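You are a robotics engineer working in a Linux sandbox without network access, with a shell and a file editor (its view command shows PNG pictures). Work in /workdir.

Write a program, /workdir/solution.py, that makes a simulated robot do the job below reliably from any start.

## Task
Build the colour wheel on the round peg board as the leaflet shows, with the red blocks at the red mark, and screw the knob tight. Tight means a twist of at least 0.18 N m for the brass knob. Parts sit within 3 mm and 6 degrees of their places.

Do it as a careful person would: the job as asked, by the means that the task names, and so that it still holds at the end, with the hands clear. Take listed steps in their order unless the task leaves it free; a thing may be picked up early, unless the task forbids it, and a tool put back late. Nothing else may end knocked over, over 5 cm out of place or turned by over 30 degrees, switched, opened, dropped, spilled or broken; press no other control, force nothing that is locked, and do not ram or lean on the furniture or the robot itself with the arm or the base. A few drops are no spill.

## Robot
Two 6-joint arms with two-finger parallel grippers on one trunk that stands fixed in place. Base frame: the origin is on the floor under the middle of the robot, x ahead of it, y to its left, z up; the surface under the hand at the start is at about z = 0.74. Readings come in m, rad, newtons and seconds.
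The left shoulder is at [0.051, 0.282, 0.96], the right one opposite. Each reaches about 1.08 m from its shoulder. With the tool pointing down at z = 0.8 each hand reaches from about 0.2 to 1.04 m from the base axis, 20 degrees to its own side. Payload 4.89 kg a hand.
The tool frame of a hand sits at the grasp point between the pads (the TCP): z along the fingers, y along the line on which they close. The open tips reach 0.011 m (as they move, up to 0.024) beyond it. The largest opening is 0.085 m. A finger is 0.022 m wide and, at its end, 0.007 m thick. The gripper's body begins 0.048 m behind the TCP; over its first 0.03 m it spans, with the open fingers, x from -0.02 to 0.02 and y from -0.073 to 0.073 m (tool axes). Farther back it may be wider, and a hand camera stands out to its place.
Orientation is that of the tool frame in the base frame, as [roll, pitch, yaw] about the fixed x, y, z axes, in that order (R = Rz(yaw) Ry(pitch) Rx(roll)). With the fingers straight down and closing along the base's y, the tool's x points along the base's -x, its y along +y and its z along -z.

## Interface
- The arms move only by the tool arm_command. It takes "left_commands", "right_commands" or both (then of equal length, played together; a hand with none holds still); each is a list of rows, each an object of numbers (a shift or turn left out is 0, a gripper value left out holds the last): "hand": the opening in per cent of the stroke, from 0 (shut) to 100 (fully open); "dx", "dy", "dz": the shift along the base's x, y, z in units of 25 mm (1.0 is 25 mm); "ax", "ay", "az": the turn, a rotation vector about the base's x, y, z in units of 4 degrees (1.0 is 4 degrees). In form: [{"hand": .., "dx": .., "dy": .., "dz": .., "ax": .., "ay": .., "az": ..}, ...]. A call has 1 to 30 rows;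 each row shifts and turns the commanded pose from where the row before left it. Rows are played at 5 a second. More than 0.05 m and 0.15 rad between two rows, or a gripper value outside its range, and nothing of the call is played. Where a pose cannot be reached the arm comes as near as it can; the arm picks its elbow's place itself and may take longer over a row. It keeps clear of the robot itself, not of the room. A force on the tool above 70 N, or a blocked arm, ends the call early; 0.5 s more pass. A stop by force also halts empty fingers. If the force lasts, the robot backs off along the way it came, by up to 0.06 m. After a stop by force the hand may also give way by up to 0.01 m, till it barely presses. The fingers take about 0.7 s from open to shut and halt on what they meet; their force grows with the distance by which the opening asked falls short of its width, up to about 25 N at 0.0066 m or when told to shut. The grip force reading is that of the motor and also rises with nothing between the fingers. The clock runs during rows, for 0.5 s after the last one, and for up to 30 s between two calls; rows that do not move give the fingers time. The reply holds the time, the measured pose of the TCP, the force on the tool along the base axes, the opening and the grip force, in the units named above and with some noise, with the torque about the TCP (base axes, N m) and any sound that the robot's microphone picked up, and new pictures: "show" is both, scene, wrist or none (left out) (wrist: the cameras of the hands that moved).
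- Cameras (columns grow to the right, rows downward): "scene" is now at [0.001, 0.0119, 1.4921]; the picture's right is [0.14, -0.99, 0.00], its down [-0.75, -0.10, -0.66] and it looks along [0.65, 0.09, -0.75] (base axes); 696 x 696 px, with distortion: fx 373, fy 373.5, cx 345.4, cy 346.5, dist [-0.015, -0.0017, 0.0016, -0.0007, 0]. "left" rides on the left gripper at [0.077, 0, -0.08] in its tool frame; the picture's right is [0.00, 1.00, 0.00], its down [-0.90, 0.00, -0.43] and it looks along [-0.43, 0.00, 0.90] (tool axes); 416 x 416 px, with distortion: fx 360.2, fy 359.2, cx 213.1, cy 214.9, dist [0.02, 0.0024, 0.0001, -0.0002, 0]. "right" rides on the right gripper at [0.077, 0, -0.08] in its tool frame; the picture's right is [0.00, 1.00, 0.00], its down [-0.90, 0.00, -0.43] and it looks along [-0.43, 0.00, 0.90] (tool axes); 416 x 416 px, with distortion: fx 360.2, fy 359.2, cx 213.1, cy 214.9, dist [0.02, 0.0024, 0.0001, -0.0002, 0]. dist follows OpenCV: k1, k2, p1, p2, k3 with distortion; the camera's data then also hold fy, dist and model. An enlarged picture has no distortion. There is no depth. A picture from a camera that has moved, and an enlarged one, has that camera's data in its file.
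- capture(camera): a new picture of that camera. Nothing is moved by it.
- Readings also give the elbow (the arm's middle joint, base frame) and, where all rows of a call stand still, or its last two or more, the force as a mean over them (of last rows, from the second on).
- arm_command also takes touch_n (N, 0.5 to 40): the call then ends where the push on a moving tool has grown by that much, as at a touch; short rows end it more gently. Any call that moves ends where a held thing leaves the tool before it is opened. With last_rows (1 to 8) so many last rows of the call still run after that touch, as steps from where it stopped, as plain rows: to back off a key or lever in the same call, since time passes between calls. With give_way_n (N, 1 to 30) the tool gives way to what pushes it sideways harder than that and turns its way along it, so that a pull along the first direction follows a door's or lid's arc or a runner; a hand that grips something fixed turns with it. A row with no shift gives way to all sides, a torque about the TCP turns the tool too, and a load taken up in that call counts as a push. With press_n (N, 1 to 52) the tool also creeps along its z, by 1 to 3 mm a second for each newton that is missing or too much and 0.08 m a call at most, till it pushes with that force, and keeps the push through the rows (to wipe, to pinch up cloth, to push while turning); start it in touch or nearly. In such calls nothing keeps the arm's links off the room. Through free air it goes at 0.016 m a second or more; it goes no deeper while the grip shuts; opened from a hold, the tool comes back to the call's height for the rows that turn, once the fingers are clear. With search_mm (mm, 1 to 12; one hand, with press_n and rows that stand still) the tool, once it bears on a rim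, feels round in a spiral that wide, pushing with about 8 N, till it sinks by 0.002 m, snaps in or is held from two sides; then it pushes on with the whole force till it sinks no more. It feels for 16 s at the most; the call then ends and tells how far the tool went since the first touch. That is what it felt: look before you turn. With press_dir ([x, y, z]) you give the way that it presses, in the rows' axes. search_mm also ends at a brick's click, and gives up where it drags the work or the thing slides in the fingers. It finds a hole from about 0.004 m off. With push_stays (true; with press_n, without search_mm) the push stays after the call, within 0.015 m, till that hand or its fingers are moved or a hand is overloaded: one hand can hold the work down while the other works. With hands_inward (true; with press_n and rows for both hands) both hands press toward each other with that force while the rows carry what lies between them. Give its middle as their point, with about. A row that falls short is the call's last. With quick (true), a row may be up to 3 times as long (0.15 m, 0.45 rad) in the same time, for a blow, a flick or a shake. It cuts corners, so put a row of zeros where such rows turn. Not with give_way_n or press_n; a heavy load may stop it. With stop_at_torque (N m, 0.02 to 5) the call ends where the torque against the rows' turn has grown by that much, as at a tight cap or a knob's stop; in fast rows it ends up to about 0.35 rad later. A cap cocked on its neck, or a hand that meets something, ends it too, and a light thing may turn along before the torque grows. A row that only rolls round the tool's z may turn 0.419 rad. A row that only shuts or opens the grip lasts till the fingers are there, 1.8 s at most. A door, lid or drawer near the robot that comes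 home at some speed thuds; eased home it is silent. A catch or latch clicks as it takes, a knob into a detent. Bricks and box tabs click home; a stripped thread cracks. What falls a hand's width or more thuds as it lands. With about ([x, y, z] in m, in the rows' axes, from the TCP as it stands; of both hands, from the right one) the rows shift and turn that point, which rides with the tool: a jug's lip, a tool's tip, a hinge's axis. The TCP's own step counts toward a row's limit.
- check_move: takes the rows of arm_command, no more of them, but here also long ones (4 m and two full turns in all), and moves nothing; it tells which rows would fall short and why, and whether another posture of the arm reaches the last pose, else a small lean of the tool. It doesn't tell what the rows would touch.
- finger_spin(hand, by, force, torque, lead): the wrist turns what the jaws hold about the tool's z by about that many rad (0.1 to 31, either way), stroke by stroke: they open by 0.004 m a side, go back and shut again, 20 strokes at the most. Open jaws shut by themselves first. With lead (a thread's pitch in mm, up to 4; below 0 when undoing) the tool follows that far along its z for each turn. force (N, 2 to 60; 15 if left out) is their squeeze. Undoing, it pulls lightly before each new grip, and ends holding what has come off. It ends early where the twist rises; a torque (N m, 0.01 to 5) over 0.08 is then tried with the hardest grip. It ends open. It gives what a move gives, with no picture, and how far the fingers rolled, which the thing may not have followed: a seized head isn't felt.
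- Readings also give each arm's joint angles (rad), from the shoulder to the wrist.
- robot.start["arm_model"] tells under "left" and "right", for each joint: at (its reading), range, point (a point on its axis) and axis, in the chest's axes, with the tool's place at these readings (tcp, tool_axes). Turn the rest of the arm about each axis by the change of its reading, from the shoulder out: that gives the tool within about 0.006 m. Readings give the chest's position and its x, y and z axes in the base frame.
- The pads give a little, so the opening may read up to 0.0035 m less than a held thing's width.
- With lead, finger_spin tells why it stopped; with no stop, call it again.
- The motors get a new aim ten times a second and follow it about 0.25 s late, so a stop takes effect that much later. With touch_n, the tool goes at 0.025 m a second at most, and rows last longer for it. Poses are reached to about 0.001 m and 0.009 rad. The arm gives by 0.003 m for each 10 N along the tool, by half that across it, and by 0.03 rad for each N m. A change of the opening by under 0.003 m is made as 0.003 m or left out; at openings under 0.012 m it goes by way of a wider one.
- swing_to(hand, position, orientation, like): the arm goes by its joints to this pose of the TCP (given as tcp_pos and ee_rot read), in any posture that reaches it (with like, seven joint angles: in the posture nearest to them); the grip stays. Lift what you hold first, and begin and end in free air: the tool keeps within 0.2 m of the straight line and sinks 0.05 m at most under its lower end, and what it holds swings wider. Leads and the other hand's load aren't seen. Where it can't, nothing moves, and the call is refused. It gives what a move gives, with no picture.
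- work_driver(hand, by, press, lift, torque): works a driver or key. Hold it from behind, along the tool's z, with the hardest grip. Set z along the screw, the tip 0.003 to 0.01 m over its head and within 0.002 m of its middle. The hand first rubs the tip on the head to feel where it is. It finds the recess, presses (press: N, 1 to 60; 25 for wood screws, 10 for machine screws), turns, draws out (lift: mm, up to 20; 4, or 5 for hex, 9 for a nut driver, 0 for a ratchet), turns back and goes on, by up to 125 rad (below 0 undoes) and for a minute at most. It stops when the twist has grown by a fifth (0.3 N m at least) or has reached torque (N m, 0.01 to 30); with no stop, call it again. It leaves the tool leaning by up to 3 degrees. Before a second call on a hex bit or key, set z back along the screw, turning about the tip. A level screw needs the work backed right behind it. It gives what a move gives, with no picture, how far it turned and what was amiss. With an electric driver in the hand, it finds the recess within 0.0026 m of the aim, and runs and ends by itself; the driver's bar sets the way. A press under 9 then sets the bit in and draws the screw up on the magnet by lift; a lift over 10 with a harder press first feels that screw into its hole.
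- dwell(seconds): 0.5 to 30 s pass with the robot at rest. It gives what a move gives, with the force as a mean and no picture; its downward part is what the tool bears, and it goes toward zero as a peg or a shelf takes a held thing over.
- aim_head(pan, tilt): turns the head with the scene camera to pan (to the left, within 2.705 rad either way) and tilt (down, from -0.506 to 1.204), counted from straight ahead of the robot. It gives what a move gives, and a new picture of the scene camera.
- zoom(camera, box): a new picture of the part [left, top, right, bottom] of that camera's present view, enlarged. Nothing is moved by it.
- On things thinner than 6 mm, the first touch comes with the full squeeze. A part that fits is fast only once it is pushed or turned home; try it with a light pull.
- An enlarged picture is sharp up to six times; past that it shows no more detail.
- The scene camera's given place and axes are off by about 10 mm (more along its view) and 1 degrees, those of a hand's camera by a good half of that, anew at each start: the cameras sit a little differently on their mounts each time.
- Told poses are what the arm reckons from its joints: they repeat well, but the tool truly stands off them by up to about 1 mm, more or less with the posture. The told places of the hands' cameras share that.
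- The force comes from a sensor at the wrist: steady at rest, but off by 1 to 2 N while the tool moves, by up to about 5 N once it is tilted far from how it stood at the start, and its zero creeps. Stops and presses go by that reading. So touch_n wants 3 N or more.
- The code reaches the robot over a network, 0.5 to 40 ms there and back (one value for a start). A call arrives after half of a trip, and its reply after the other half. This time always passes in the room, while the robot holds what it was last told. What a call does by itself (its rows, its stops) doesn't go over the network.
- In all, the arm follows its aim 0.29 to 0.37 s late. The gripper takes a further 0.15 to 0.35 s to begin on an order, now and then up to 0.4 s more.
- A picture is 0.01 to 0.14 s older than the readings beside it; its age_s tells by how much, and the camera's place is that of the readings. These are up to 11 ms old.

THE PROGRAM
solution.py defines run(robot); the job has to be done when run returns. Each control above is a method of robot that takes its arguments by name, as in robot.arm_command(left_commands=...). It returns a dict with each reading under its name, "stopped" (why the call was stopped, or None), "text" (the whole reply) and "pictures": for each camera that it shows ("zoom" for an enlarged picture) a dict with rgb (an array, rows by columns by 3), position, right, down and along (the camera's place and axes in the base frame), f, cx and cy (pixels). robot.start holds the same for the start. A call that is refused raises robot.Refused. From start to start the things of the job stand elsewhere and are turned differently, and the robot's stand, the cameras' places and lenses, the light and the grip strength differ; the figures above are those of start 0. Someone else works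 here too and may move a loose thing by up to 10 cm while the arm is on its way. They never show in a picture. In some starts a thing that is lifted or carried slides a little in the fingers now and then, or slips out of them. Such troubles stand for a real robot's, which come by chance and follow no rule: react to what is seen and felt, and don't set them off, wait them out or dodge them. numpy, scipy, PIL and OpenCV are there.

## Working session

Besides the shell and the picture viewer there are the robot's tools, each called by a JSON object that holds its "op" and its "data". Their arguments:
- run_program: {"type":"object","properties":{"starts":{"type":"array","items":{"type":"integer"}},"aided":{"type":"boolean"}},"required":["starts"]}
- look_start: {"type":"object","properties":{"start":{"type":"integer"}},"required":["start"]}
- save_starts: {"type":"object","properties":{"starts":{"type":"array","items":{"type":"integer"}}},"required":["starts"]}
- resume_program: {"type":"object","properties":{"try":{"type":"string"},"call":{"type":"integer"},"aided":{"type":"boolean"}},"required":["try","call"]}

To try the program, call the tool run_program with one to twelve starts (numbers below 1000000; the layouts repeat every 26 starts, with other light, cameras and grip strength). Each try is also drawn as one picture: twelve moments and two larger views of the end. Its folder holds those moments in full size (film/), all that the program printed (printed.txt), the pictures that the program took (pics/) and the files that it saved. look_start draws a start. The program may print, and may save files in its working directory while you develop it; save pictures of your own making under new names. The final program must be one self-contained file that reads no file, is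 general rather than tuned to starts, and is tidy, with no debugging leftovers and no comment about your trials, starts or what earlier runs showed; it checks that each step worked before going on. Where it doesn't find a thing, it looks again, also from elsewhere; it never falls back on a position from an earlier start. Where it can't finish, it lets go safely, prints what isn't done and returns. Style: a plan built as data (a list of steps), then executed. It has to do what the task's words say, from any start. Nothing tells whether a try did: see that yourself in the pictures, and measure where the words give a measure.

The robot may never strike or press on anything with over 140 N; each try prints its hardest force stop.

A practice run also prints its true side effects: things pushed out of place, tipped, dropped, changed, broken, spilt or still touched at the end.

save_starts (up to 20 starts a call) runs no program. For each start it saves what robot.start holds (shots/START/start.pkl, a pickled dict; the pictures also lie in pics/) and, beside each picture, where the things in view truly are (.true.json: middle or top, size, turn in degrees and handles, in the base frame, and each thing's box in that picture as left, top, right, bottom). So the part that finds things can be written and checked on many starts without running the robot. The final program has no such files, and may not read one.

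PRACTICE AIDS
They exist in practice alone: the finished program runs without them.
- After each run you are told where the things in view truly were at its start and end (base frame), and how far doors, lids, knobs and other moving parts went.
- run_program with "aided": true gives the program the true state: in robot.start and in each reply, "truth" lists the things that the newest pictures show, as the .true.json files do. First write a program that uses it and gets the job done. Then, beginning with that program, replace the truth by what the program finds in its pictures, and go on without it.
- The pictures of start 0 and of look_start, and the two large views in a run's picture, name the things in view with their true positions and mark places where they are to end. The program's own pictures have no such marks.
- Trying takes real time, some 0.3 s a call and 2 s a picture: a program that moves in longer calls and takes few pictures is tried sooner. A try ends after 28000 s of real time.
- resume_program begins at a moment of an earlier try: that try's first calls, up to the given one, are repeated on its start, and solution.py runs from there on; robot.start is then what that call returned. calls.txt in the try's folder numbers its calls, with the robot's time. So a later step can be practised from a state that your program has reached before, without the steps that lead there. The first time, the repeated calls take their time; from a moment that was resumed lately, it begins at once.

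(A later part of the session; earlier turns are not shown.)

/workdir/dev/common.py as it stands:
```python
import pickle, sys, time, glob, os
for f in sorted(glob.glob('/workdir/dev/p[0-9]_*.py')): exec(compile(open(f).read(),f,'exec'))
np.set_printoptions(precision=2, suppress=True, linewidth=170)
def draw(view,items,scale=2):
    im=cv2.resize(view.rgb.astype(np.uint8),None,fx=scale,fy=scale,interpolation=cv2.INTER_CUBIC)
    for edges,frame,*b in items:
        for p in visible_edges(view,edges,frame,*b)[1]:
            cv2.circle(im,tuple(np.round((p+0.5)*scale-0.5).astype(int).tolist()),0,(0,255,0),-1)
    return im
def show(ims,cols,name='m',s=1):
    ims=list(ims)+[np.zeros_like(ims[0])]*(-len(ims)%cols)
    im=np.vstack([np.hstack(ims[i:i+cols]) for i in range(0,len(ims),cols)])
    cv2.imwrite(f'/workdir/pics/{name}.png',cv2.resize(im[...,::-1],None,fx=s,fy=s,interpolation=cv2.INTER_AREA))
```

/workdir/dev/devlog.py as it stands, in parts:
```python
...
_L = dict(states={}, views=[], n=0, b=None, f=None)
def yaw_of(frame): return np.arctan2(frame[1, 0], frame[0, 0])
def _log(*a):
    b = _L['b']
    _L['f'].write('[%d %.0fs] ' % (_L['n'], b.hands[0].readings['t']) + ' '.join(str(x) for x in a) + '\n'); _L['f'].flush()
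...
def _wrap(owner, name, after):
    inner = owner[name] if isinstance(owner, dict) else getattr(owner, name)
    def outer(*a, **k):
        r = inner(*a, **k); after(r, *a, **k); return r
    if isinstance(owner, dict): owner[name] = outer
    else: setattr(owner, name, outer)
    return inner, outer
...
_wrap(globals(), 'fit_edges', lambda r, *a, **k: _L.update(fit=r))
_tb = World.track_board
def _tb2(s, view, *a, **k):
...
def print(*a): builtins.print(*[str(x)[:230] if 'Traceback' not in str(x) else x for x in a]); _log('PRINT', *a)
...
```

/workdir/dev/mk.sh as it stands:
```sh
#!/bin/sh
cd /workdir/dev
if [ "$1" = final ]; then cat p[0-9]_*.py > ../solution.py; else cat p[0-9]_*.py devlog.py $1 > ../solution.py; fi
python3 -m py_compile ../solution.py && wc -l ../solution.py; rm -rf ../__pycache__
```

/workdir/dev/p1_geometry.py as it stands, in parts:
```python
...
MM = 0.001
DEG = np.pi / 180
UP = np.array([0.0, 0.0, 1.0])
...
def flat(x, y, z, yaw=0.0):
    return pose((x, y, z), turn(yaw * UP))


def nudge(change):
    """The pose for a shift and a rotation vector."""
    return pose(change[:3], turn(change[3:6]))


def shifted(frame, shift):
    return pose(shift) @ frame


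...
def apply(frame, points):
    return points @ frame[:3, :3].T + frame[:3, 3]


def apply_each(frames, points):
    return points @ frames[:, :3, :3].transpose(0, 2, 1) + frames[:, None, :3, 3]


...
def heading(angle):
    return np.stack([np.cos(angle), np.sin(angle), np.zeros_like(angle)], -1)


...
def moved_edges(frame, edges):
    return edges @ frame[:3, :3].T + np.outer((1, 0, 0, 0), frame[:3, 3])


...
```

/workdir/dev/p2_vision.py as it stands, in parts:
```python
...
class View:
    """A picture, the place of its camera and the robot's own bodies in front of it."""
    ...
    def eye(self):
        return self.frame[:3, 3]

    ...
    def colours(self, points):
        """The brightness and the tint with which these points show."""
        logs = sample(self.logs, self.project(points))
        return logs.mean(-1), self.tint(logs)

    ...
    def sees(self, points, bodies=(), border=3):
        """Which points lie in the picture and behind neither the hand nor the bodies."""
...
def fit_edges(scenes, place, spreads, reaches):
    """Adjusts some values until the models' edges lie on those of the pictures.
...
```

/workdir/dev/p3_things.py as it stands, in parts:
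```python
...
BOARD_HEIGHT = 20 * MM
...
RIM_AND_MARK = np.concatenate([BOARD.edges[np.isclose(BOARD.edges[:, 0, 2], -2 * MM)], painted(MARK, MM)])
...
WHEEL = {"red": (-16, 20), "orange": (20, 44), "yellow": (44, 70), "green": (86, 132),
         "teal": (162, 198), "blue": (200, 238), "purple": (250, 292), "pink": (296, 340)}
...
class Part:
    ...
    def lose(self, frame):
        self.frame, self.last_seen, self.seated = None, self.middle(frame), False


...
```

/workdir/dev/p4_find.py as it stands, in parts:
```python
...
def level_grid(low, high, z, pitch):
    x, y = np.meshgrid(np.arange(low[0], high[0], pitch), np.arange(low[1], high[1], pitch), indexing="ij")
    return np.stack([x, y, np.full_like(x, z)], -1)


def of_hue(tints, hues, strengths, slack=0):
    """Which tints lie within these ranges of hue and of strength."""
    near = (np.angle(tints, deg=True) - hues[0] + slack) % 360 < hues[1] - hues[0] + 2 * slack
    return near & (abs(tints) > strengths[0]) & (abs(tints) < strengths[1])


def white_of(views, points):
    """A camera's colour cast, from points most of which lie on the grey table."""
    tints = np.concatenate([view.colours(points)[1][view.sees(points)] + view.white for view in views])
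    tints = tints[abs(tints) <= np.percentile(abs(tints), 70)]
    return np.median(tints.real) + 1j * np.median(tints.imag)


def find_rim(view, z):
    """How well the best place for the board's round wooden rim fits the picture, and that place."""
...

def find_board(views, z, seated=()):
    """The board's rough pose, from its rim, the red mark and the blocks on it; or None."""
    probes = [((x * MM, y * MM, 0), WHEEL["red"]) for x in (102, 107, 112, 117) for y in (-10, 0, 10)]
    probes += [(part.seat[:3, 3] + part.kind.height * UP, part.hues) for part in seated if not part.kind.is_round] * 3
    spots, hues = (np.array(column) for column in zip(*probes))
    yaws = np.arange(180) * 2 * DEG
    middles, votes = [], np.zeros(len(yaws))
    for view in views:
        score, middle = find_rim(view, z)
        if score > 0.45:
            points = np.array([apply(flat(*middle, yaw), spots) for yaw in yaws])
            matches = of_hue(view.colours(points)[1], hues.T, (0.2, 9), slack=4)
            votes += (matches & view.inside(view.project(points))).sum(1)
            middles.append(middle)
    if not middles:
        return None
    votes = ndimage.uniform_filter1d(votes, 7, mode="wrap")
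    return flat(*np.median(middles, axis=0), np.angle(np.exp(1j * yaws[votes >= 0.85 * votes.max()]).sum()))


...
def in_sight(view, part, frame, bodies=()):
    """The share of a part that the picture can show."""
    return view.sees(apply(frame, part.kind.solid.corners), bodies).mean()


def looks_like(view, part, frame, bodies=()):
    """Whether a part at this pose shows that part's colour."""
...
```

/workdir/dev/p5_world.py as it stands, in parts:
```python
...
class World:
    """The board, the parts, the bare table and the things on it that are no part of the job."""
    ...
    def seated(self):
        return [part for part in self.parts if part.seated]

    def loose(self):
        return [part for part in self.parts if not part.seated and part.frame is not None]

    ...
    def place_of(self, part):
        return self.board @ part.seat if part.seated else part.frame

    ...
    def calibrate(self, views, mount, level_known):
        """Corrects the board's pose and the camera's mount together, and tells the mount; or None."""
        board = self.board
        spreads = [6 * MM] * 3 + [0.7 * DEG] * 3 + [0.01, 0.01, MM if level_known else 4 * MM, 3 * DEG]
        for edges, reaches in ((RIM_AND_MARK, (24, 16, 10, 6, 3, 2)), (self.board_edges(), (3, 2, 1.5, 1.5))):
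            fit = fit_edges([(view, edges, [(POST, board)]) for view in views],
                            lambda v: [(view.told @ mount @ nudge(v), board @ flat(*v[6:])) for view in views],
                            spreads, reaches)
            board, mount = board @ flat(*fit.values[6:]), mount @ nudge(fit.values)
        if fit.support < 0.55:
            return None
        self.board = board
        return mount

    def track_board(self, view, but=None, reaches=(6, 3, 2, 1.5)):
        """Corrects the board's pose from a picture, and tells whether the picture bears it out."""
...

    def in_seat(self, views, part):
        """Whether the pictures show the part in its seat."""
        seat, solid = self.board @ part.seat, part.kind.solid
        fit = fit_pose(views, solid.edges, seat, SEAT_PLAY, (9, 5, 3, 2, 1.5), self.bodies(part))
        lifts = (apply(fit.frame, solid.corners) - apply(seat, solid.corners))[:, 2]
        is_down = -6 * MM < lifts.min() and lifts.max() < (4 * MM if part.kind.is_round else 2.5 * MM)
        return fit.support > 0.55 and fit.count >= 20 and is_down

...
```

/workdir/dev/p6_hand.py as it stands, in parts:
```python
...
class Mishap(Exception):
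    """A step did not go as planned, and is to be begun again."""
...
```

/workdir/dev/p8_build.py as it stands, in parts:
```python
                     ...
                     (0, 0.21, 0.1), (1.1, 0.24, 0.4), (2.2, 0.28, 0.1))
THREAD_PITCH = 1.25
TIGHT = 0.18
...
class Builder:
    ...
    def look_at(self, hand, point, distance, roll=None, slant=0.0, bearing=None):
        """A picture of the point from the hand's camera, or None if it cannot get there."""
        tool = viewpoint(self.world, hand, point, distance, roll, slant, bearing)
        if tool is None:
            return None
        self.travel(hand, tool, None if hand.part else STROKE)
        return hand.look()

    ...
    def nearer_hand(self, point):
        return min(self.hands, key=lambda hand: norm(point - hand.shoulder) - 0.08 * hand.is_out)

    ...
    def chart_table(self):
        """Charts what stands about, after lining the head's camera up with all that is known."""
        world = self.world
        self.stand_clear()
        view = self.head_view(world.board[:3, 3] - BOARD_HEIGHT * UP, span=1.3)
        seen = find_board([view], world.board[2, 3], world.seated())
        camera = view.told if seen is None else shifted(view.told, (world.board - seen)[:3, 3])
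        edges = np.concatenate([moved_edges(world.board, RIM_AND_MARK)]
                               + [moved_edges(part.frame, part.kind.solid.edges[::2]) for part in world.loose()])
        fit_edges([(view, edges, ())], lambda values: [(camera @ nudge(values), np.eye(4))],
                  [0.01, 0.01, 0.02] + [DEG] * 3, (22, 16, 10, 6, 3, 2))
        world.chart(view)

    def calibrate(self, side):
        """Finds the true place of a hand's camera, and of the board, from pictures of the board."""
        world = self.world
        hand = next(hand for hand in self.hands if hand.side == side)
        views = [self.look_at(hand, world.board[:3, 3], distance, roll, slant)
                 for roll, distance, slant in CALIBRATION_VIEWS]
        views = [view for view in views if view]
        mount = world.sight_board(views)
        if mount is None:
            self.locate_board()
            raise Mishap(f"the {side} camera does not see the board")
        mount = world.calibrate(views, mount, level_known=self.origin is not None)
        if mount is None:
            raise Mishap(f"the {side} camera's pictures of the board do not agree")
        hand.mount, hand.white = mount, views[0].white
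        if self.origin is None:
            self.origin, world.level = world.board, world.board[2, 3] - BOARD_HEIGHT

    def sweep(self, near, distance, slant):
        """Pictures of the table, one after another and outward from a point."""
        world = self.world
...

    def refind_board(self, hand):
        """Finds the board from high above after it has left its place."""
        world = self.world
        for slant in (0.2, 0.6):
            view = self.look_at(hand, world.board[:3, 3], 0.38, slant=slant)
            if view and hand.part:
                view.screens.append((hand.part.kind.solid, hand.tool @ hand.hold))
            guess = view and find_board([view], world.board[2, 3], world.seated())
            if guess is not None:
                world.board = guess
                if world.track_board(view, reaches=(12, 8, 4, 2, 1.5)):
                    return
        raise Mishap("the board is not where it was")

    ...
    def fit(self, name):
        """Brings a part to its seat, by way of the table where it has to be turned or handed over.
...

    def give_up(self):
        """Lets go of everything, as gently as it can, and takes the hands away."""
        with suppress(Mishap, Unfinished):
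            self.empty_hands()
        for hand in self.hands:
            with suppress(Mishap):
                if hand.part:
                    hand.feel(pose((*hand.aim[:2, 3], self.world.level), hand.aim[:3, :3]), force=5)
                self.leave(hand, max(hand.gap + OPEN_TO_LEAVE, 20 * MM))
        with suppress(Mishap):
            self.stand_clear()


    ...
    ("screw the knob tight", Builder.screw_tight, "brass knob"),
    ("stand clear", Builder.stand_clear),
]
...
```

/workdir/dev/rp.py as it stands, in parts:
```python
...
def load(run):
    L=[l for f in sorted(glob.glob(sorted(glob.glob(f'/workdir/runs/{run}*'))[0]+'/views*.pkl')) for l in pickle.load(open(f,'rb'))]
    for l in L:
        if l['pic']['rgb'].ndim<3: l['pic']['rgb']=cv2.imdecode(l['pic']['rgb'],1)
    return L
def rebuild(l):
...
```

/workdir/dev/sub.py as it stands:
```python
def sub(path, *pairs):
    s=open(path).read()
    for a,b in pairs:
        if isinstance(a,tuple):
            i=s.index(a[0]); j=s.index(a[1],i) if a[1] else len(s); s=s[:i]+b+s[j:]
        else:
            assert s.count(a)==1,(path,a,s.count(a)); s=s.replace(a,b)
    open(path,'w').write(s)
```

```bash
cd /workdir/dev; cat h8.py; cat x_slip.py; cat ends.py; cat par.sh; ls ../runs | tr '\n' ' '
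```

```text
"""chart montage: h8.py index"""
from b12 import *
ims=[]
for d in sorted(glob.glob('/workdir/runs/'+(sys.argv[2] if len(sys.argv)>2 else '')+'*')):
    if not glob.glob(d+'/views0.pkl') or 'CAL left' not in open(d+'/log.txt').read(): continue
    L=pickle.load(open(d+'/views0.pkl','rb')); Z=[l for l in L if l['cam']=='scene'][1::2]
    l=Z[1] if sys.argv[1]=='first' else next((l for l in Z if all(f is not None for _,f,_ in l['snap']['parts'])),Z[-1])
    l['pic']['rgb']=cv2.imdecode(l['pic']['rgb'],1)
    w,view,_=rebuild(l); point=w.board[:3,3]-BOARD_HEIGHT*UP
    view.white=white_of([view],level_grid(point-(.15,.4,0),point+(.15,.4,0),point[2],.01).reshape(-1,3))
    seen=find_board([view],w.board[2,3],w.seated()); camera=view.told if seen is None else shifted(view.told,(w.board-seen)[:3,3])
    edges=np.concatenate([moved_edges(w.board,RIM_AND_MARK)]+[moved_edges(p.frame,p.kind.solid.edges[::2]) for p in w.loose()])
    fit_edges([(view,edges,())],lambda v:[(camera@nudge(v),np.eye(4))],[.01,.01,.02]+[DEG]*3,(22,16,10,6,3,2)); w.chart(view)
    t=np.median(view.colours(w.beside_board())[0]); fl=view.colours(np.array([(.5,w.board[1,3]+y,.74) for y in np.arange(-.2,.3,.02)]))[0]-t; tb=view.colours(w.bare[~near_to(w.bare,w.cloud()[len(w.clutter):],.025)])[0]-t
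    tall=w.clutter[w.clutter[:,2]>w.level+.28]
    print(d[-7:],'floor max %.2f table %.2f..%.2f'%(fl.max(),*np.percentile(tb,(.5,99))),w.top.min(0)[:2],w.top.max(0)[:2],'tall',len(tall),'%.2f'%(tall[:,0].min()-w.board[0,3]))
    im=view.rgb.astype(np.uint8).copy(); cv2.drawContours(im,cv2.findContours(w.bare_pixels(view),1,1)[0],-1,(0,255,0),2)
    for p in view.project(w.clutter[w.clutter[:,2]>w.level+.28]*(1,1,0)+w.level*UP): cv2.circle(im,tuple(p.round().astype(int).tolist()),2,(255,0,0),-1)
    ims.append(label(im[150:540].copy(),d[-7:]))
show(ims,4,s=.6)


_X = dict(left=None)
_glide = Hand.glide
def _glide2(s, *corners, gap=None):
    if _X['left'] is None:
        _X['rng'] = rng = np.random.default_rng(int(s.robot.start['left_tcp_pos'][0] * 1e4) + SEED)
        names = [p.name for p in kit()]
        _X['left'] = [names[i] for i in (*rng.choice(8, 4, replace=False), *rng.choice(8, 6, replace=False) + 8, 16, 17, 18, 19)]
    rng = _X['rng']
    if s.part and s.part.name in _X['left'] and apart(s.aim, corners[-1]) > 0.08:
        _X['left'].remove(s.part.name)
        tools = [t for a, b in zip([s.aim, *corners], corners) for t in s.line(a, b, 0.035)]
        k = int(rng.integers(max(1, len(tools) // 3), len(tools) + 1))
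        if s.follow(tools[:k], quick=True): raise Mishap('natural stop')
        rest = (tools[k:] + [tools[-1]] * 3)[:3]
        s.follow(rest, s.gap + 0.012, quick=True); _log('INJECT', s.part.name, s.tool[:3, 3] * 1e3); s.follow([raised(s.aim, 0.04)], quick=True); s.set_gap(0)
        raise Mishap('injected drop')
    _glide(s, *corners, gap=gap)
Hand.glide = _glide2
_perform = perform
def perform(builder, title, step, *a):
    try:
        _perform(builder, title, step, *a)
    except Unfinished as e:
        if step.__name__ != 'fit' or builder.world.named(a[0]).kind.is_round: raise
        print('SKIPPED', title, e); builder.give_up()
        p = builder.world.named(a[0])
        if p.frame is not None: builder.world.clutter = np.vstack([builder.world.clutter, apply(p.frame, p.kind.solid.skin)])
        builder.world.parts.remove(p)
def print(*a):
    if 'injected' not in str(a): builtins.print(*[str(x)[:130] for x in a])
    _log('PRINT', *a)
SEED = 0
"""leaflet and last hand picture of each run: ends.py prefix"""
import glob,sys,cv2,numpy as np
ims=[]
for d in sorted(sum((glob.glob('/workdir/runs/%s*'%p) for p in sys.argv[1:]),[])):
    z=cv2.imread(sorted(glob.glob(d+'/pics/*zoom*.png'))[1])[110:340,300:560]
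    h=cv2.imread(sorted([f for f in glob.glob(d+'/pics/*.png') if 'left' in f or 'right' in f],key=lambda f:int(f.split('/')[-1].split('_')[0]))[-1])
    im=np.hstack([cv2.resize(z,(416,416),interpolation=cv2.INTER_CUBIC),h]); cv2.putText(im,d.split('_')[-1],(420,20),0,.7,(0,255,255),2); ims.append(im)
ims+=[ims[0]*0]*(len(ims)%2)
cv2.imwrite('/workdir/pics/m.png',np.vstack([np.hstack(ims[i:i+2]) for i in range(0,len(ims),2)]))
#!/bin/sh
export OMP_NUM_THREADS=1 OPENBLAS_NUM_THREADS=1
s=$1; shift
python3 $s 0 2 "$@" > /tmp/a.txt 2>&1 & python3 $s 1 2 "$@" > /tmp/b.txt 2>&1; wait; cat /tmp/a.txt /tmp/b.txt | cut -c1-250
001_start0 003_start0 004_start0 005_start0 006_start0 006_start2 006_start5 006_start8 007_start0 008_start0 009_start0 010_start0 011_start0 012_start0 013_start1 013_start2 013_start3 013_start4 014_start5 014_start6 014_start7 014_start8 015_start3 015_start8 016_start10 016_start9 019_start9 020_start9 021_start10 021_start11 021_start27 021_start30 022_start28 022_start31 022_start32 022_start33 023_start28 024_start28 025_start28 026_start34 026_start35 026_start36 026_start37 027_start36 028_start52 028_start53 028_start55 028_start57 029_start78 029_start79 029_start80 029_start81 029_start82 029_start83 029_start84 029_start85 029_start86 029_start87 029_start88 029_start89 030_start12 030_start13 030_start14 030_start15 031_start13 032_start130 032_start131 032_start132 032_start133 032_start134 032_start135 032_start136 032_start137 033_start138 033_start139 033_start140 033_start141 033_start142 033_start143 033_start144 033_start145 
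```

```bash
cd /workdir/dev; cat > k2.py <<'E'
"""share of loose parts that show their colour in the lined-up head picture, with a true and a stale board"""
from rp import *
rng=np.random.default_rng(0)
for d in sorted(glob.glob('/workdir/runs/*'))[int(sys.argv[1])::int(sys.argv[2])]:
    if not glob.glob(d+'/views0.pkl') or 'CAL left' not in open(d+'/log.txt').read(): continue
    L=pickle.load(open(d+'/views0.pkl','rb')); Z=[l for l in L if l['cam']=='scene'][1::2]
    l=next((l for l in Z if all(f is not None for _,f,_ in l['snap']['parts'])),Z[-1])
    if l['pic']['rgb'].ndim<3: l['pic']['rgb']=cv2.imdecode(l['pic']['rgb'],1)
    out=[]
    for r in (0,.02,.04,.08):
        w,view,_=rebuild(l); w.board=shifted(w.board,r*heading(rng.uniform(0,7)))@flat(0,0,0,r*2); point=w.board[:3,3]-BOARD_HEIGHT*UP
        view.white=white_of([view],level_grid(point-(.15,.4,0),point+(.15,.4,0),point[2],.01).reshape(-1,3))
        seen=find_board([view],w.board[2,3],w.seated()); camera=view.told if seen is None else shifted(view.told,(w.board-seen)[:3,3])
        edges=np.concatenate([moved_edges(w.board,RIM_AND_MARK)]+[moved_edges(p.frame,p.kind.solid.edges[::2]) for p in w.loose()])
        f=fit_edges([(view,edges,())],lambda v:[(camera@nudge(v),np.eye(4))],[.01,.01,.02]+[DEG]*3,(22,16,10,6,3,2))
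        out.append('%2d/%d %.2f %.2f'%(sum(looks_like(view,p,p.frame) for p in w.loose()),len(w.loose()),f.support,f.rough_support))
    print(d[14:],' | '.join(out))
E
./par.sh k2.py
```

```text
022_start28 20/20 0.90 0.98 | 20/20 0.84 0.93 |  7/20 0.34 0.52 |  1/20 0.27 0.37
022_start32 20/20 0.92 0.98 | 20/20 0.82 0.90 |  1/20 0.30 0.45 |  2/20 0.27 0.39
026_start35 20/20 0.92 0.99 | 18/20 0.38 0.65 |  5/20 0.33 0.51 |  1/20 0.25 0.42
026_start37 20/20 0.95 0.99 | 20/20 0.54 0.83 |  1/20 0.29 0.44 |  0/20 0.23 0.35
028_start52 20/20 0.93 0.98 | 20/20 0.84 0.95 |  3/20 0.27 0.43 |  1/20 0.24 0.40
028_start55 20/20 0.94 0.98 | 20/20 0.85 0.93 |  1/20 0.30 0.46 |  1/20 0.29 0.41
029_start78 20/20 0.95 0.99 | 20/20 0.87 0.96 |  7/20 0.33 0.56 |  1/20 0.29 0.40
029_start80 20/20 0.92 0.98 | 20/20 0.82 0.92 |  1/20 0.27 0.43 |  1/20 0.25 0.42
029_start82 20/20 0.92 0.98 | 20/20 0.81 0.92 |  2/20 0.29 0.46 |  0/20 0.25 0.40
029_start84 20/20 0.96 0.99 | 20/20 0.86 0.93 |  6/20 0.34 0.49 |  1/20 0.26 0.36
029_start86 20/20 0.94 0.99 | 20/20 0.84 0.93 |  7/20 0.35 0.55 |  1/20 0.30 0.43
029_start88 20/20 0.94 0.99 | 20/20 0.84 0.93 |  2/20 0.33 0.45 |  0/20 0.26 0.37
030_start12 20/20 0.93 0.99 | 20/20 0.85 0.94 |  2/20 0.29 0.48 |  1/20 0.25 0.36
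030_start14 20/20 0.94 0.99 | 20/20 0.84 0.93 | 12/20 0.33 0.51 |  1/20 0.27 0.38
032_start131 20/20 0.93 0.99 | 20/20 0.83 0.91 |  2/20 0.29 0.42 |  1/20 0.28 0.41
032_start133 19/19 0.93 0.99 | 19/19 0.82 0.93 | 19/19 0.85 0.93 |  3/19 0.30 0.48
032_start135 20/20 0.93 0.99 | 20/20 0.83 0.94 |  3/20 0.35 0.50 |  1/20 0.28 0.38
032_start137 20/20 0.94 1.00 | 20/20 0.83 0.91 |  9/20 0.33 0.59 |  1/20 0.28 0.43
033_start139 20/20 0.95 0.99 | 20/20 0.84 0.93 | 16/20 0.40 0.66 |  0/20 0.28 0.42
033_start141 20/20 0.95 0.99 | 20/20 0.84 0.93 |  5/20 0.35 0.54 |  1/20 0.31 0.48
033_start143 20/20 0.92 0.98 | 20/20 0.85 0.95 | 15/20 0.36 0.62 |  1/20 0.26 0.40
033_start145 20/20 0.93 0.98 | 20/20 0.81 0.93 |  1/20 0.29 0.44 |  1/20 0.26 0.40
022_start31 20/20 0.93 0.99 | 20/20 0.83 0.93 | 15/20 0.40 0.62 |  1/20 0.26 0.39
022_start33 20/20 0.93 0.99 | 20/20 0.83 0.90 |  1/20 0.32 0.48 |  1/20 0.23 0.36
026_start34 20/20 0.94 0.98 | 20/20 0.83 0.91 |  3/20 0.30 0.45 |  0/20 0.27 0.43
026_start36 20/20 0.92 0.98 | 20/20 0.81 0.91 |  1/20 0.34 0.45 |  1/20 0.25 0.36
028_start53  0/0 0.98 1.00 |  0/0 0.85 1.00 |  0/0 0.81 0.92 |  0/0 0.83 0.93
028_start57 19/19 0.94 0.99 | 19/19 0.81 0.91 |  1/19 0.37 0.52 |  2/19 0.33 0.46
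029_start79 20/20 0.92 0.98 | 20/20 0.83 0.94 |  9/20 0.35 0.51 |  1/20 0.22 0.34
029_start81 20/20 0.93 0.98 | 20/20 0.83 0.94 |  1/20 0.29 0.43 |  1/20 0.30 0.44
029_start83 20/20 0.95 0.99 | 20/20 0.84 0.93 |  2/20 0.35 0.50 |  1/20 0.27 0.36
029_start85 20/20 0.93 0.99 | 20/20 0.82 0.91 | 20/20 0.81 0.90 |  1/20 0.23 0.36
029_start87 20/20 0.92 0.98 | 20/20 0.82 0.92 | 11/20 0.27 0.48 |  1/20 0.24 0.34
029_start89 20/20 0.93 0.99 | 20/20 0.84 0.92 |  1/20 0.30 0.41 |  1/20 0.24 0.37
030_start13 20/20 0.85 0.98 | 20/20 0.83 0.94 |  3/20 0.31 0.50 |  1/20 0.24 0.42
030_start15 20/20 0.93 0.98 | 20/20 0.83 0.92 |  1/20 0.29 0.44 |  1/20 0.26 0.38
032_start130 20/20 0.95 0.99 | 20/20 0.85 0.95 |  3/20 0.33 0.49 |  1/20 0.28 0.39
032_start132 20/20 0.92 0.98 | 20/20 0.82 0.92 |  8/20 0.33 0.46 |  1/20 0.24 0.33
032_start134 20/20 0.93 0.98 | 20/20 0.84 0.93 |  2/20 0.29 0.44 |  1/20 0.27 0.43
032_start136 20/20 0.95 0.99 | 20/20 0.85 0.93 |  3/20 0.29 0.46 |  1/20 0.26 0.46
033_start138 20/20 0.94 0.97 | 20/20 0.83 0.90 | 13/20 0.32 0.52 |  1/20 0.26 0.39
033_start140 20/20 0.92 0.98 | 20/20 0.82 0.92 | 17/20 0.37 0.60 |  1/20 0.28 0.39
033_start142 20/20 0.93 0.99 | 20/20 0.84 0.96 | 13/20 0.37 0.58 |  1/20 0.26 0.37
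033_start144 20/20 0.95 0.99 | 20/20 0.85 0.94 |  2/20 0.32 0.47 |  1/20 0.28 0.43
```

```bash
cd /workdir/dev; mkdir -p old/v33; cp p*.py old/v33/; cat > k3.py <<'E'
"""votes for the mark in head and hand pictures"""
from rp import *
def votes_of(view,z):
    spots=np.array([(x*MM,y*MM,0) for x in (102,107,112,117) for y in (-10,0,10)]); yaws=np.arange(180)*2*DEG
    s,m=find_rim(view,z); points=np.array([apply(flat(*m,y),spots) for y in yaws])
    v=(of_hue(view.colours(points)[1],WHEEL['red'],(.2,9),slack=4)&view.sees(points)).sum(1)
    return s,ndimage.uniform_filter1d(v*1.,7,mode='wrap').max()
for d in sorted(glob.glob('/workdir/runs/0[23]*'))[int(sys.argv[1])::int(sys.argv[2])]:
    if not glob.glob(d+'/views0.pkl') or 'CAL right' not in open(d+'/log.txt').read(): continue
    L=pickle.load(open(d+'/views0.pkl','rb')); Z=[l for l in L if l['cam']=='scene'][1::2]
    out=[]
    for l in Z[:4]:
        l['pic']['rgb']=cv2.imdecode(l['pic']['rgb'],1); view=View(l['pic'],np.eye(4)); point=np.array([.85,0,.74])
        view.white=white_of([view],level_grid(point-(.15,.4,0),point+(.15,.4,0),point[2],.01).reshape(-1,3))
        out.append('%.2f %4.1f'%votes_of(view,.76))
    print(d[14:],' | '.join(out))
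E
./par.sh k3.py | sort -k3 -n | awk 'NR<9||NR>40'
```

```text
022_start31 0.62  0.0 | 0.62  0.0 | 0.62  0.0 | 0.62  0.0
032_start133 0.64  0.7 | 0.64  1.3 | 0.64  1.3 | 0.64  1.3
033_start142 0.87  2.3 | 0.87  2.6 | 0.87  2.6 | 0.87  2.6
028_start52 0.80  2.6 | 0.80  2.7 | 0.81  2.7 | 0.81  2.7
029_start78 0.72  2.6 | 0.72  2.9 | 0.72  2.7 | 0.72  2.7
029_start79 0.85  2.6 | 0.87  2.6 | 0.86  4.6 | 0.86  4.4
029_start81 0.86  2.6 | 0.87  2.6 | 0.86  2.6 | 0.86  2.6
029_start84 0.92  2.6 | 0.92  2.6 | 0.92  2.6 | 0.92  2.6
033_start139 0.78  5.4 | 0.79  5.9 | 0.79  6.9 | 0.79  6.9
028_start57 0.88  5.7 | 0.89  5.7 | 0.89  5.7 | 0.89  5.7
029_start83 0.88  5.7 | 0.87  5.1 | 0.87  5.1 | 0.87  3.4
022_start33 0.88  8.4 | 0.88  8.7 | 0.88  8.6 | 0.87  8.6
```

```bash
cd /workdir/dev; python3 - <<'E'
from sub import sub
sub('p4_find.py',(("def find_board(views","    if not middles:"),'''def colour_matches(view, boards, seated=()):
    """For each pose of the board, how many spots on the red mark and on the seated blocks show their colour."""
    probes = [((x * MM, y * MM, 0), WHEEL["red"]) for x in (102, 107, 112, 117) for y in (-10, 0, 10)]
    probes += [(part.seat[:3, 3] + part.kind.height * UP, part.hues) for part in seated if not part.kind.is_round] * 3
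    spots, hues = (np.array(column) for column in zip(*probes))
    points = apply_each(np.array(boards), spots)
    return (of_hue(view.colours(points)[1], hues.T, (0.2, 9), slack=4) & view.sees(points)).sum(1)


def shows_mark(view, board):
    return colour_matches(view, [board])[0] >= 4


def find_board(views, z, seated=()):
    """The board's rough pose, from its rim, the red mark and the blocks on it; or None."""
    yaws = np.arange(180) * 2 * DEG
    middles, votes = [], np.zeros(len(yaws))
    for view in views:
        score, middle = find_rim(view, z)
        if score > 0.45:
            votes += colour_matches(view, [flat(*middle, yaw) for yaw in yaws], seated)
            middles.append(middle)
'''))
sub('p5_world.py',
("        if fit.support < 0.55:\n            return None\n        self.board = board\n        return mount\n\n    def track","        if fit.support < 0.55 or not any(shows_mark(view, board) for view in views):\n            return None\n        self.board = board\n        return mount\n\n    def track"),
("    def in_seat(self, views, part):",'''    def refind_board(self, view):
        """Finds the board anew in a picture from high above, and tells whether that worked."""
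        before, guess = self.board, find_board([view], self.board[2, 3], self.seated())
        if guess is not None:
            self.board = guess
            if self.track_board(view, reaches=(12, 8, 4, 2, 1.5)) and shows_mark(view, self.board):
                return True
        self.board = before
        return self.track_board(view)

    def in_seat(self, views, part):'''))
sub('p8_build.py',
("THREAD_PITCH = 1.25","# Roll and slant of the pictures in which a board that has been moved is looked for.\nBOARD_VIEWS = ((None, 0.2), (-1.6, 0.2), (1.6, 0.2), (0, 0.6))\nTHREAD_PITCH = 1.25"),
("""        fit_edges([(view, edges, ())], lambda values: [(camera @ nudge(values), np.eye(4))],
                  [0.01, 0.01, 0.02] + [DEG] * 3, (22, 16, 10, 6, 3, 2))
""","""        fit = fit_edges([(view, edges, ())], lambda values: [(camera @ nudge(values), np.eye(4))],
                        [0.01, 0.01, 0.02] + [DEG] * 3, (22, 16, 10, 6, 3, 2))
        if world.loose() and fit.rough_support < 0.7:
            self.refind_board(self.nearer_hand(world.board[:3, 3]))
            raise Mishap("the board has been moved")
"""),
("""            self.origin, world.level = world.board, world.board[2, 3] - BOARD_HEIGHT
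""","""            self.origin, world.level = world.board, world.board[2, 3] - BOARD_HEIGHT
        if not world.track_board(views[-1]):
            raise Mishap("the board has been moved")
"""),
(("    def refind_board(self, hand):",'        raise Mishap("the board is not where it was")'),'''    def refind_board(self, hand):
        """Finds the board from high above, in case it has left its place, and returns the picture."""
        for roll, slant in BOARD_VIEWS:
            view = self.look_at(hand, self.world.board[:3, 3], 0.38, roll, slant)
            if view and hand.part:
                view.screens.append((hand.part.kind.solid, hand.tool @ hand.hold))
            if view and self.world.refind_board(view):
                return view
'''),
("    def give_up(self):",'''    def inspect(self):
        """Looks at the whole wheel, and brings back any block that has left its seat."""
        world = self.world
        view = self.refind_board(self.nearer_hand(world.board[:3, 3]))
        for part in world.seated():
            seat, bodies = world.place_of(part), world.bodies(part)
            shows = not part.kind.is_round and in_sight(view, part, seat, bodies) > 0.4
            if shows and not looks_like(view, part, seat, bodies):
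                part.lose(seat)
        if len(world.seated()) < len(world.parts):
            self.fit(world.parts[-1].name)

    def give_up(self):'''),
('''    ("stand clear", Builder.stand_clear),''','''    ("check the wheel", Builder.inspect),
    ("stand clear", Builder.stand_clear),'''))
sub('devlog.py',("_tb = World.track_board","""_wrap(globals(), 'find_rim', lambda r, v, z: _L.update(rim=r))
_wrap(World, 'refind_board', lambda r, s, v: _log('REFIND', r, 'rim %.2f' % _L['rim'][0], _L['rim'][1] * 1e3, s.board[:3, 3] * 1e3, '%.1f' % (yaw_of(s.board) / DEG), 'mark', colour_matches(v, [s.board])))
_tb = World.track_board"""))
E
cat > x_board.py <<'E'


# the belief about the board is made stale, as if it had been moved
_X = dict(done=set())
def _stale(w, key):
    if key in _X['done']: return
    _X['done'].add(key)
    rng = _X.setdefault('rng', np.random.default_rng(int(w.board[0, 3] * 1e4)))
    cloud = np.vstack([w.clutter[w.clutter[:, 2] > w.level + 0.2]] + [apply(p.frame, p.kind.solid.skin) for p in w.loose()])
    for k in range(300):
        sh = rng.uniform(0.055, 0.1) * heading(rng.uniform(0, 7))
        if sh[0] < 0.01 and norm((cloud - w.board[:3, 3] - sh)[:, :2], axis=1).min() > 0.125 - k * 0.0003: break
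    w.board = shifted(w.board, sh) @ flat(0, 0, 0, rng.uniform(-20, 20) * DEG); _log('INJECT', key, sh * 1e3); builtins.print('inject', key)
_sw = Builder.sweep
def _sw2(s, *a):
    _stale(s.world, 'survey'); return _sw(s, *a)
Builder.sweep = _sw2
_pi = Builder.put_in
def _pi2(s, hand, target):
    if hand.part.name in ('deep red block', 'deep green block', 'pale red block', 'pale blue block', 'grey disc'):
        b = s.world.board; _stale(s.world, hand.part.name); target = s.world.board @ inv(b) @ target
    _pi(s, hand, target)
Builder.put_in = _pi2
_os = Builder.over_seat
def _os2(s, hand):
    if hand.part.name in ('deep purple block', 'pale green block', 'white disc'): _stale(s.world, hand.part.name + ' late')
    return _os(s, hand)
Builder.over_seat = _os2
_st = Builder.screw_tight
def screw_tight(s, n):
    _stale(s.world, 'screw'); _st(s, n)
Builder.screw_tight = screw_tight
E
awk 'length>120' p*.py; ./mk.sh x_board.py
```

```text
2115 ../solution.py
```

{"op": "run_program", "data": {"starts": [156,159,161,163]}}

```text
start 156: the program ran to its end; ended at 1065 s after 573 calls; force stops 0; side effects: none; picture: runs/034_start156/film.png
truly, at the start (base frame, m): round peg board middle [0.854, 0.179, 0.79], turned -88.0 degrees; deep red block middle [0.643, 0.291, 0.749], turned 172.0 degrees; deep orange block middle [0.736, 0.362, 0.749], turned 87.0 degrees; deep yellow block middle [0.927, 0.499, 0.749], turned -74.0 degrees; deep green block middle [0.841, 0.369, 0.749], turned -78.0 degrees; deep teal block middle [0.831, 0.511, 0.749], turned -77.0 degrees; deep blue block middle [0.67, 0.537, 0.749], turned -1.0 degrees; deep purple block middle [0.656, 0.41, 0.749], turned 135.0 degrees; deep pink block middle [0.967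, 0.405, 0.749], turned -164.0 degrees; pale red block middle [0.98, -0.136, 0.755], turned 89.0 degrees; pale orange block middle [0.987, -0.044, 0.755], turned -126.0 degrees; pale yellow block middle [0.64, -0.121, 0.755], turned 95.0 degrees; pale green block middle [0.836, -0.115, 0.755], turned -109.0 degrees; pale teal block middle [0.878, -0.012, 0.755], turned -68.0 degrees; pale blue block middle [0.653, 0.135, 0.755], turned 87.0 degrees; pale purple block middle [0.705, 0.01, 0.755], turned -79.0 degrees
truly, at the end (base frame, m): round peg board middle [0.848, 0.176, 0.79], turned -99.0 degrees; deep red block middle [0.767, 0.189, 0.769], turned 80.0 degrees; deep orange block middle [0.781, 0.128, 0.769], turned 126.0 degrees; deep yellow block middle [0.834, 0.095, 0.769], turned 170.0 degrees; deep green block middle [0.895, 0.109, 0.769], turned -144.0 degrees; deep teal block middle [0.929, 0.162, 0.769], turned -99.0 degrees; deep blue block middle [0.914, 0.223, 0.769], turned -54.0 degrees; deep purple block middle [0.861, 0.256, 0.769], turned -9.0 degrees; deep pink block middle [0.8, 0.242, 0.769], turned 36.0 degrees; pale red block middle [0.802, 0.183, 0.775], turned 81.0 degrees; pale orange block middle [0.81, 0.149, 0.775], turned 125.0 degrees; pale yellow block middle [0.84, 0.13, 0.775], turned 171.0 degrees; pale green block middle [0.875, 0.138, 0.775], turned -144.0 degrees; pale teal block middle [0.893, 0.168, 0.775], turned -100.0 degrees; pale blue block middle [0.885, 0.202, 0.775], turned -54.0 degrees; pale purple block middle [0.855, 0.221, 0.775], turned -9.0 degrees
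inject survey
find the parts: the board has been moved
inject deep red block
inject deep green block
inject deep purple block late
fit the deep purple block: the deep purple block is not in its seat
inject pale red block
inject pale green block late
fit the pale green block: the board is not where it was
inject pale blue block
fit the black hub: the fingers did not get round the black hub
inject grey disc
inject white disc late
fit the white disc: the white disc is not in its seat
inject screw
The brass knob took a twist of 0.35 N m.
The wheel is built and the knob is tight.
cpu 48 s, robot 1066 s, 573 calls

start 159: the program ran to its end; ended at 1136 s after 647 calls; force stops 0; side effects: none; picture: runs/034_start159/film.png
truly, at the start (base frame, m): round peg board middle [0.907, 0.13, 0.79], turned -90.0 degrees; deep red block middle [0.7, 0.159, 0.749], turned 48.0 degrees; deep orange block middle [0.806, 0.316, 0.749], turned -99.0 degrees; deep yellow block middle [0.978, 0.477, 0.749], turned -107.0 degrees; deep green block middle [0.867, 0.322, 0.749], turned -85.0 degrees; deep teal block middle [0.898, 0.469, 0.749], turned -64.0 degrees; deep blue block middle [0.721, 0.369, 0.749], turned 34.0 degrees; deep purple block middle [0.791, 0.48, 0.749], turned -100.0 degrees; deep pink block middle [0.999, 0.345, 0.749], turned -5.0 degrees; pale red block middle [1.012, -0.153, 0.755], turned 97.0 degrees; pale orange block middle [0.967, -0.085, 0.755], turned -88.0 degrees; pale yellow block middle [0.661, -0.057, 0.755], turned -50.0 degrees; pale green block middle [0.825, -0.173, 0.755], turned -111.0 degrees; pale teal block middle [0.792, -0.074, 0.755], turned -79.0 degrees; pale blue block middle [0.725, 0.077, 0.755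], turned -165.0 degrees; pale purple block middle [0.876, -0.091, 0.755], turned -107.0 degrees
truly, at the end (base frame, m): round peg board middle [0.865, 0.151, 0.79], turned -95.0 degrees; deep red block middle [0.783, 0.158, 0.769], turned 86.0 degrees; deep orange block middle [0.803, 0.098, 0.769], turned 130.0 degrees; deep yellow block middle [0.858, 0.07, 0.769], turned 175.0 degrees; deep green block middle [0.918, 0.089, 0.769], turned -139.0 degrees; deep teal block middle [0.947, 0.144, 0.769], turned -95.0 degrees; deep blue block middle [0.927, 0.204, 0.769], turned -50.0 degrees; deep purple block middle [0.872, 0.233, 0.769], turned -5.0 degrees; deep pink block middle [0.812, 0.214, 0.769], turned 40.0 degrees; pale red block middle [0.819, 0.155, 0.775], turned 85.0 degrees; pale orange block middle [0.83, 0.121, 0.775], turned 131.0 degrees; pale yellow block middle [0.861, 0.105, 0.775], turned 176.0 degrees; pale green block middle [0.895, 0.116, 0.775], turned -139.0 degrees; pale teal block middle [0.911, 0.148, 0.775], turned -96.0 degrees; pale blue block middle [0.9, 0.181, 0.775], turned -50.0 degrees; pale purple block middle [0.869, 0.197, 0.775], turned -4.0 degrees
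inject survey
find the parts: the board has been moved
inject deep red block
fit the deep yellow block: the fingers did not get round the deep yellow block
inject deep green block
inject deep purple block late
fit the deep purple block: the deep purple block is not in its seat
inject pale red block
fit the pale red block: the board is not where it was
inject pale green block late
fit the pale green block: the pale green block cannot go to its seat as it is held
fit the pale blue block: the pale blue block is not where it was
fit the pale blue block: the pale blue block is not where it was
inject pale blue block
inject grey disc
inject white disc late
fit the white disc: the white disc is not in its seat
inject screw
The brass knob took a twist of 0.28 N m.
The wheel is built and the knob is tight.
cpu 53 s, robot 1136 s, 647 calls

start 161: the program ran to its end; ended at 467 s after 341 calls; force stops 0; side effects: none; picture: runs/034_start161/film.png
truly, at the start (base frame, m): round peg board middle [0.862, 0.046, 0.79], turned 90.0 degrees; deep red block middle [0.668, 0.152, 0.749], turned 12.0 degrees; deep orange block middle [0.717, 0.243, 0.749], turned -103.0 degrees; deep yellow block middle [0.971, 0.328, 0.749], turned 32.0 degrees; deep green block middle [0.802, 0.229, 0.749], turned -93.0 degrees; deep teal block middle [0.876, 0.385, 0.749], turned -111.0 degrees; deep blue block middle [0.648, 0.375, 0.749], turned 16.0 degrees; deep purple block middle [0.745, 0.362, 0.749], turned -90.0 degrees; deep pink block middle [0.895, 0.221, 0.749], turned -164.0 degrees; pale red block middle [0.981, -0.179, 0.755], turned -76.0 degrees; pale orange block middle [0.891, -0.126, 0.755], turned -173.0 degrees; pale yellow block middle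 [0.7, -0.091, 0.755], turned 113.0 degrees; pale green block middle [0.681, -0.213, 0.755], turned 94.0 degrees; pale teal block middle [0.742, -0.194, 0.755], turned -80.0 degrees; pale blue block middle [0.702, -0.017, 0.755], turned -95.0 degrees; pale purple block middle [0.817, -0.167, 0.755], turned 97.0 degrees
truly, at the end (base frame, m): round peg board middle [0.861, 0.046, 0.79], turned 90.0 degrees; deep red block middle [0.643, 0.252, 0.749], turned -87.0 degrees; deep orange block middle [0.717, 0.243, 0.749], turned -103.0 degrees; deep yellow block middle [0.971, 0.328, 0.749], turned 32.0 degrees; deep green block middle [0.802, 0.229, 0.749], turned -93.0 degrees; deep teal block middle [0.876, 0.385, 0.749], turned -111.0 degrees; deep blue block middle [0.648, 0.375, 0.749], turned 16.0 degrees; deep purple block middle [0.745, 0.362, 0.749], turned -90.0 degrees; deep pink block middle [0.895, 0.221, 0.749], turned -164.0 degrees; pale red block middle [0.981, -0.179, 0.755], turned -76.0 degrees; pale orange block middle [0.891, -0.126, 0.755], turned -173.0 degrees; pale yellow block middle [0.7, -0.091, 0.755], turned 113.0 degrees; pale green block middle [0.681, -0.213, 0.755], turned 94.0 degrees; pale teal block middle [0.742, -0.194, 0.755], turned -80.0 degrees; pale blue block middle [0.702, -0.017, 0.755], turned -95.0 degrees; pale purple block middle [0.817, -0.167, 0.755], turned 97.0 degrees
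inject survey
find the parts: the board has been moved
inject deep red block
fit the deep red block: the left arm falls short
fit the deep red block: the left arm falls short
fit the deep red block: the deep red block sits askew in the fingers
fit the deep red block: the deep red block sits askew in the fingers
fit the deep red block: the deep red block sits askew in the fingers
fit the deep red block: the deep red block sits askew in the fingers
fit the deep red block: the deep red block sits askew in the fingers
fit the deep red block: the fingers did not get round the deep red block
fit the deep red block: the deep red block sits askew in the fingers
fit the deep red block: the deep red block sits askew in the fingers
fit the deep red block: the deep red block sits askew in the fingers
fit the deep red block: the deep red block sits askew in the fingers
Stopped: it went wrong too often. Not done: fit the deep red block; fit the deep orange block; fit the deep yellow block; fit the deep green block; fit the deep teal block; fit the deep blue block; fit the deep purple block; fit t
cpu 54 s, robot 467 s, 341 calls

start 163: the program ran to its end; ended at 773 s after 529 calls; force stops 0; side effects: none; picture: runs/034_start163/film.png
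truly, at the start (base frame, m): round peg board middle [0.85, 0.115, 0.79], turned 179.0 degrees; deep red block middle [0.673, 0.211, 0.749], turned -97.0 degrees; deep orange block middle [0.734, 0.335, 0.749], turned -80.0 degrees; deep yellow block middle [1.068, 0.373, 0.749], turned -95.0 degrees; deep green block middle [0.829, 0.333, 0.749], turned -39.0 degrees; deep teal block middle [0.872, 0.428, 0.749], turned 16.0 degrees; deep blue block middle [0.651, 0.446, 0.749], turned 112.0 degrees; deep purple block middle [0.747, 0.456, 0.749], turned -65.0 degrees; deep pink block middle [0.974, 0.33, 0.749], turned -72.0 degrees; pale red block middle [0.91, -0.181, 0.755], turned 40.0 degrees; pale orange block middle [0.915, -0.086, 0.755], turned -109.0 degrees; pale yellow block middle [0.692, -0.207, 0.755], turned 46.0 degrees; pale green block middle [0.76, -0.167, 0.755], turned -97.0 degrees; pale teal block middle [0.753, -0.049, 0.755], turned -82.0 degrees; pale blue block middle [0.65, -0.081, 0.755], turned -40.0 degrees; pale purple block middle [0.837, -0.153, 0.755], turned -86.0 degrees
truly, at the end (base frame, m): round peg board middle [0.85, 0.115, 0.79], turned 179.0 degrees; deep red block middle [0.85, 0.197, 0.769], turned 0.0 degrees; deep orange block middle [0.792, 0.173, 0.769], turned 44.0 degrees; deep yellow block middle [0.767, 0.116, 0.769], turned 89.0 degrees; deep green block middle [0.791, 0.058, 0.769], turned 135.0 degrees; deep teal block middle [0.848, 0.033, 0.769], turned 179.0 degrees; deep blue block middle [0.906, 0.056, 0.769], turned -136.0 degrees; deep purple block middle [0.932, 0.114, 0.769], turned -91.0 degrees; deep pink block middle [0.908, 0.172, 0.769], turned -46.0 degrees; pale red block middle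 [0.63, 0.345, 0.755], turned 0.0 degrees; pale orange block middle [0.915, -0.086, 0.755], turned -109.0 degrees; pale yellow block middle [0.692, -0.207, 0.755], turned 46.0 degrees; pale green block middle [0.76, -0.167, 0.755], turned -97.0 degrees; pale teal block middle [0.753, -0.049, 0.755], turned -82.0 degrees; pale blue block middle [0.65, -0.081, 0.755], turned -40.0 degrees; pale purple block middle [0.837, -0.153, 0.755], turned -86.0 degrees
inject survey
find the parts: the board has been moved
inject deep red block
inject deep green block
inject deep purple block late
fit the deep purple block: the deep purple block is not in its seat
inject pale red block
fit the pale red block: the board is not where it was
fit the pale red block: the board is not where it was
fit the pale red block: the board is not where it was
fit the pale red block: the board is not where it was
fit the pale red block: the board is not where it was
fit the pale red block: the board is not where it was
fit the pale red block: the board is not where it was
fit the pale red block: the board is not where it was
fit the pale red block: the board is not where it was
fit the pale red block: the board is not where it was
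fit the pale red block: the board is not where it was
fit the pale red block: the board is not where it was
Stopped: it went wrong too often. Not done: fit the pale red block; fit the pale orange block; fit the pale yellow block; fit the pale green block; fit the pale teal block; fit the pale blue block; fit the pale purple block; fit t
cpu 39 s, robot 773 s, 529 calls
```

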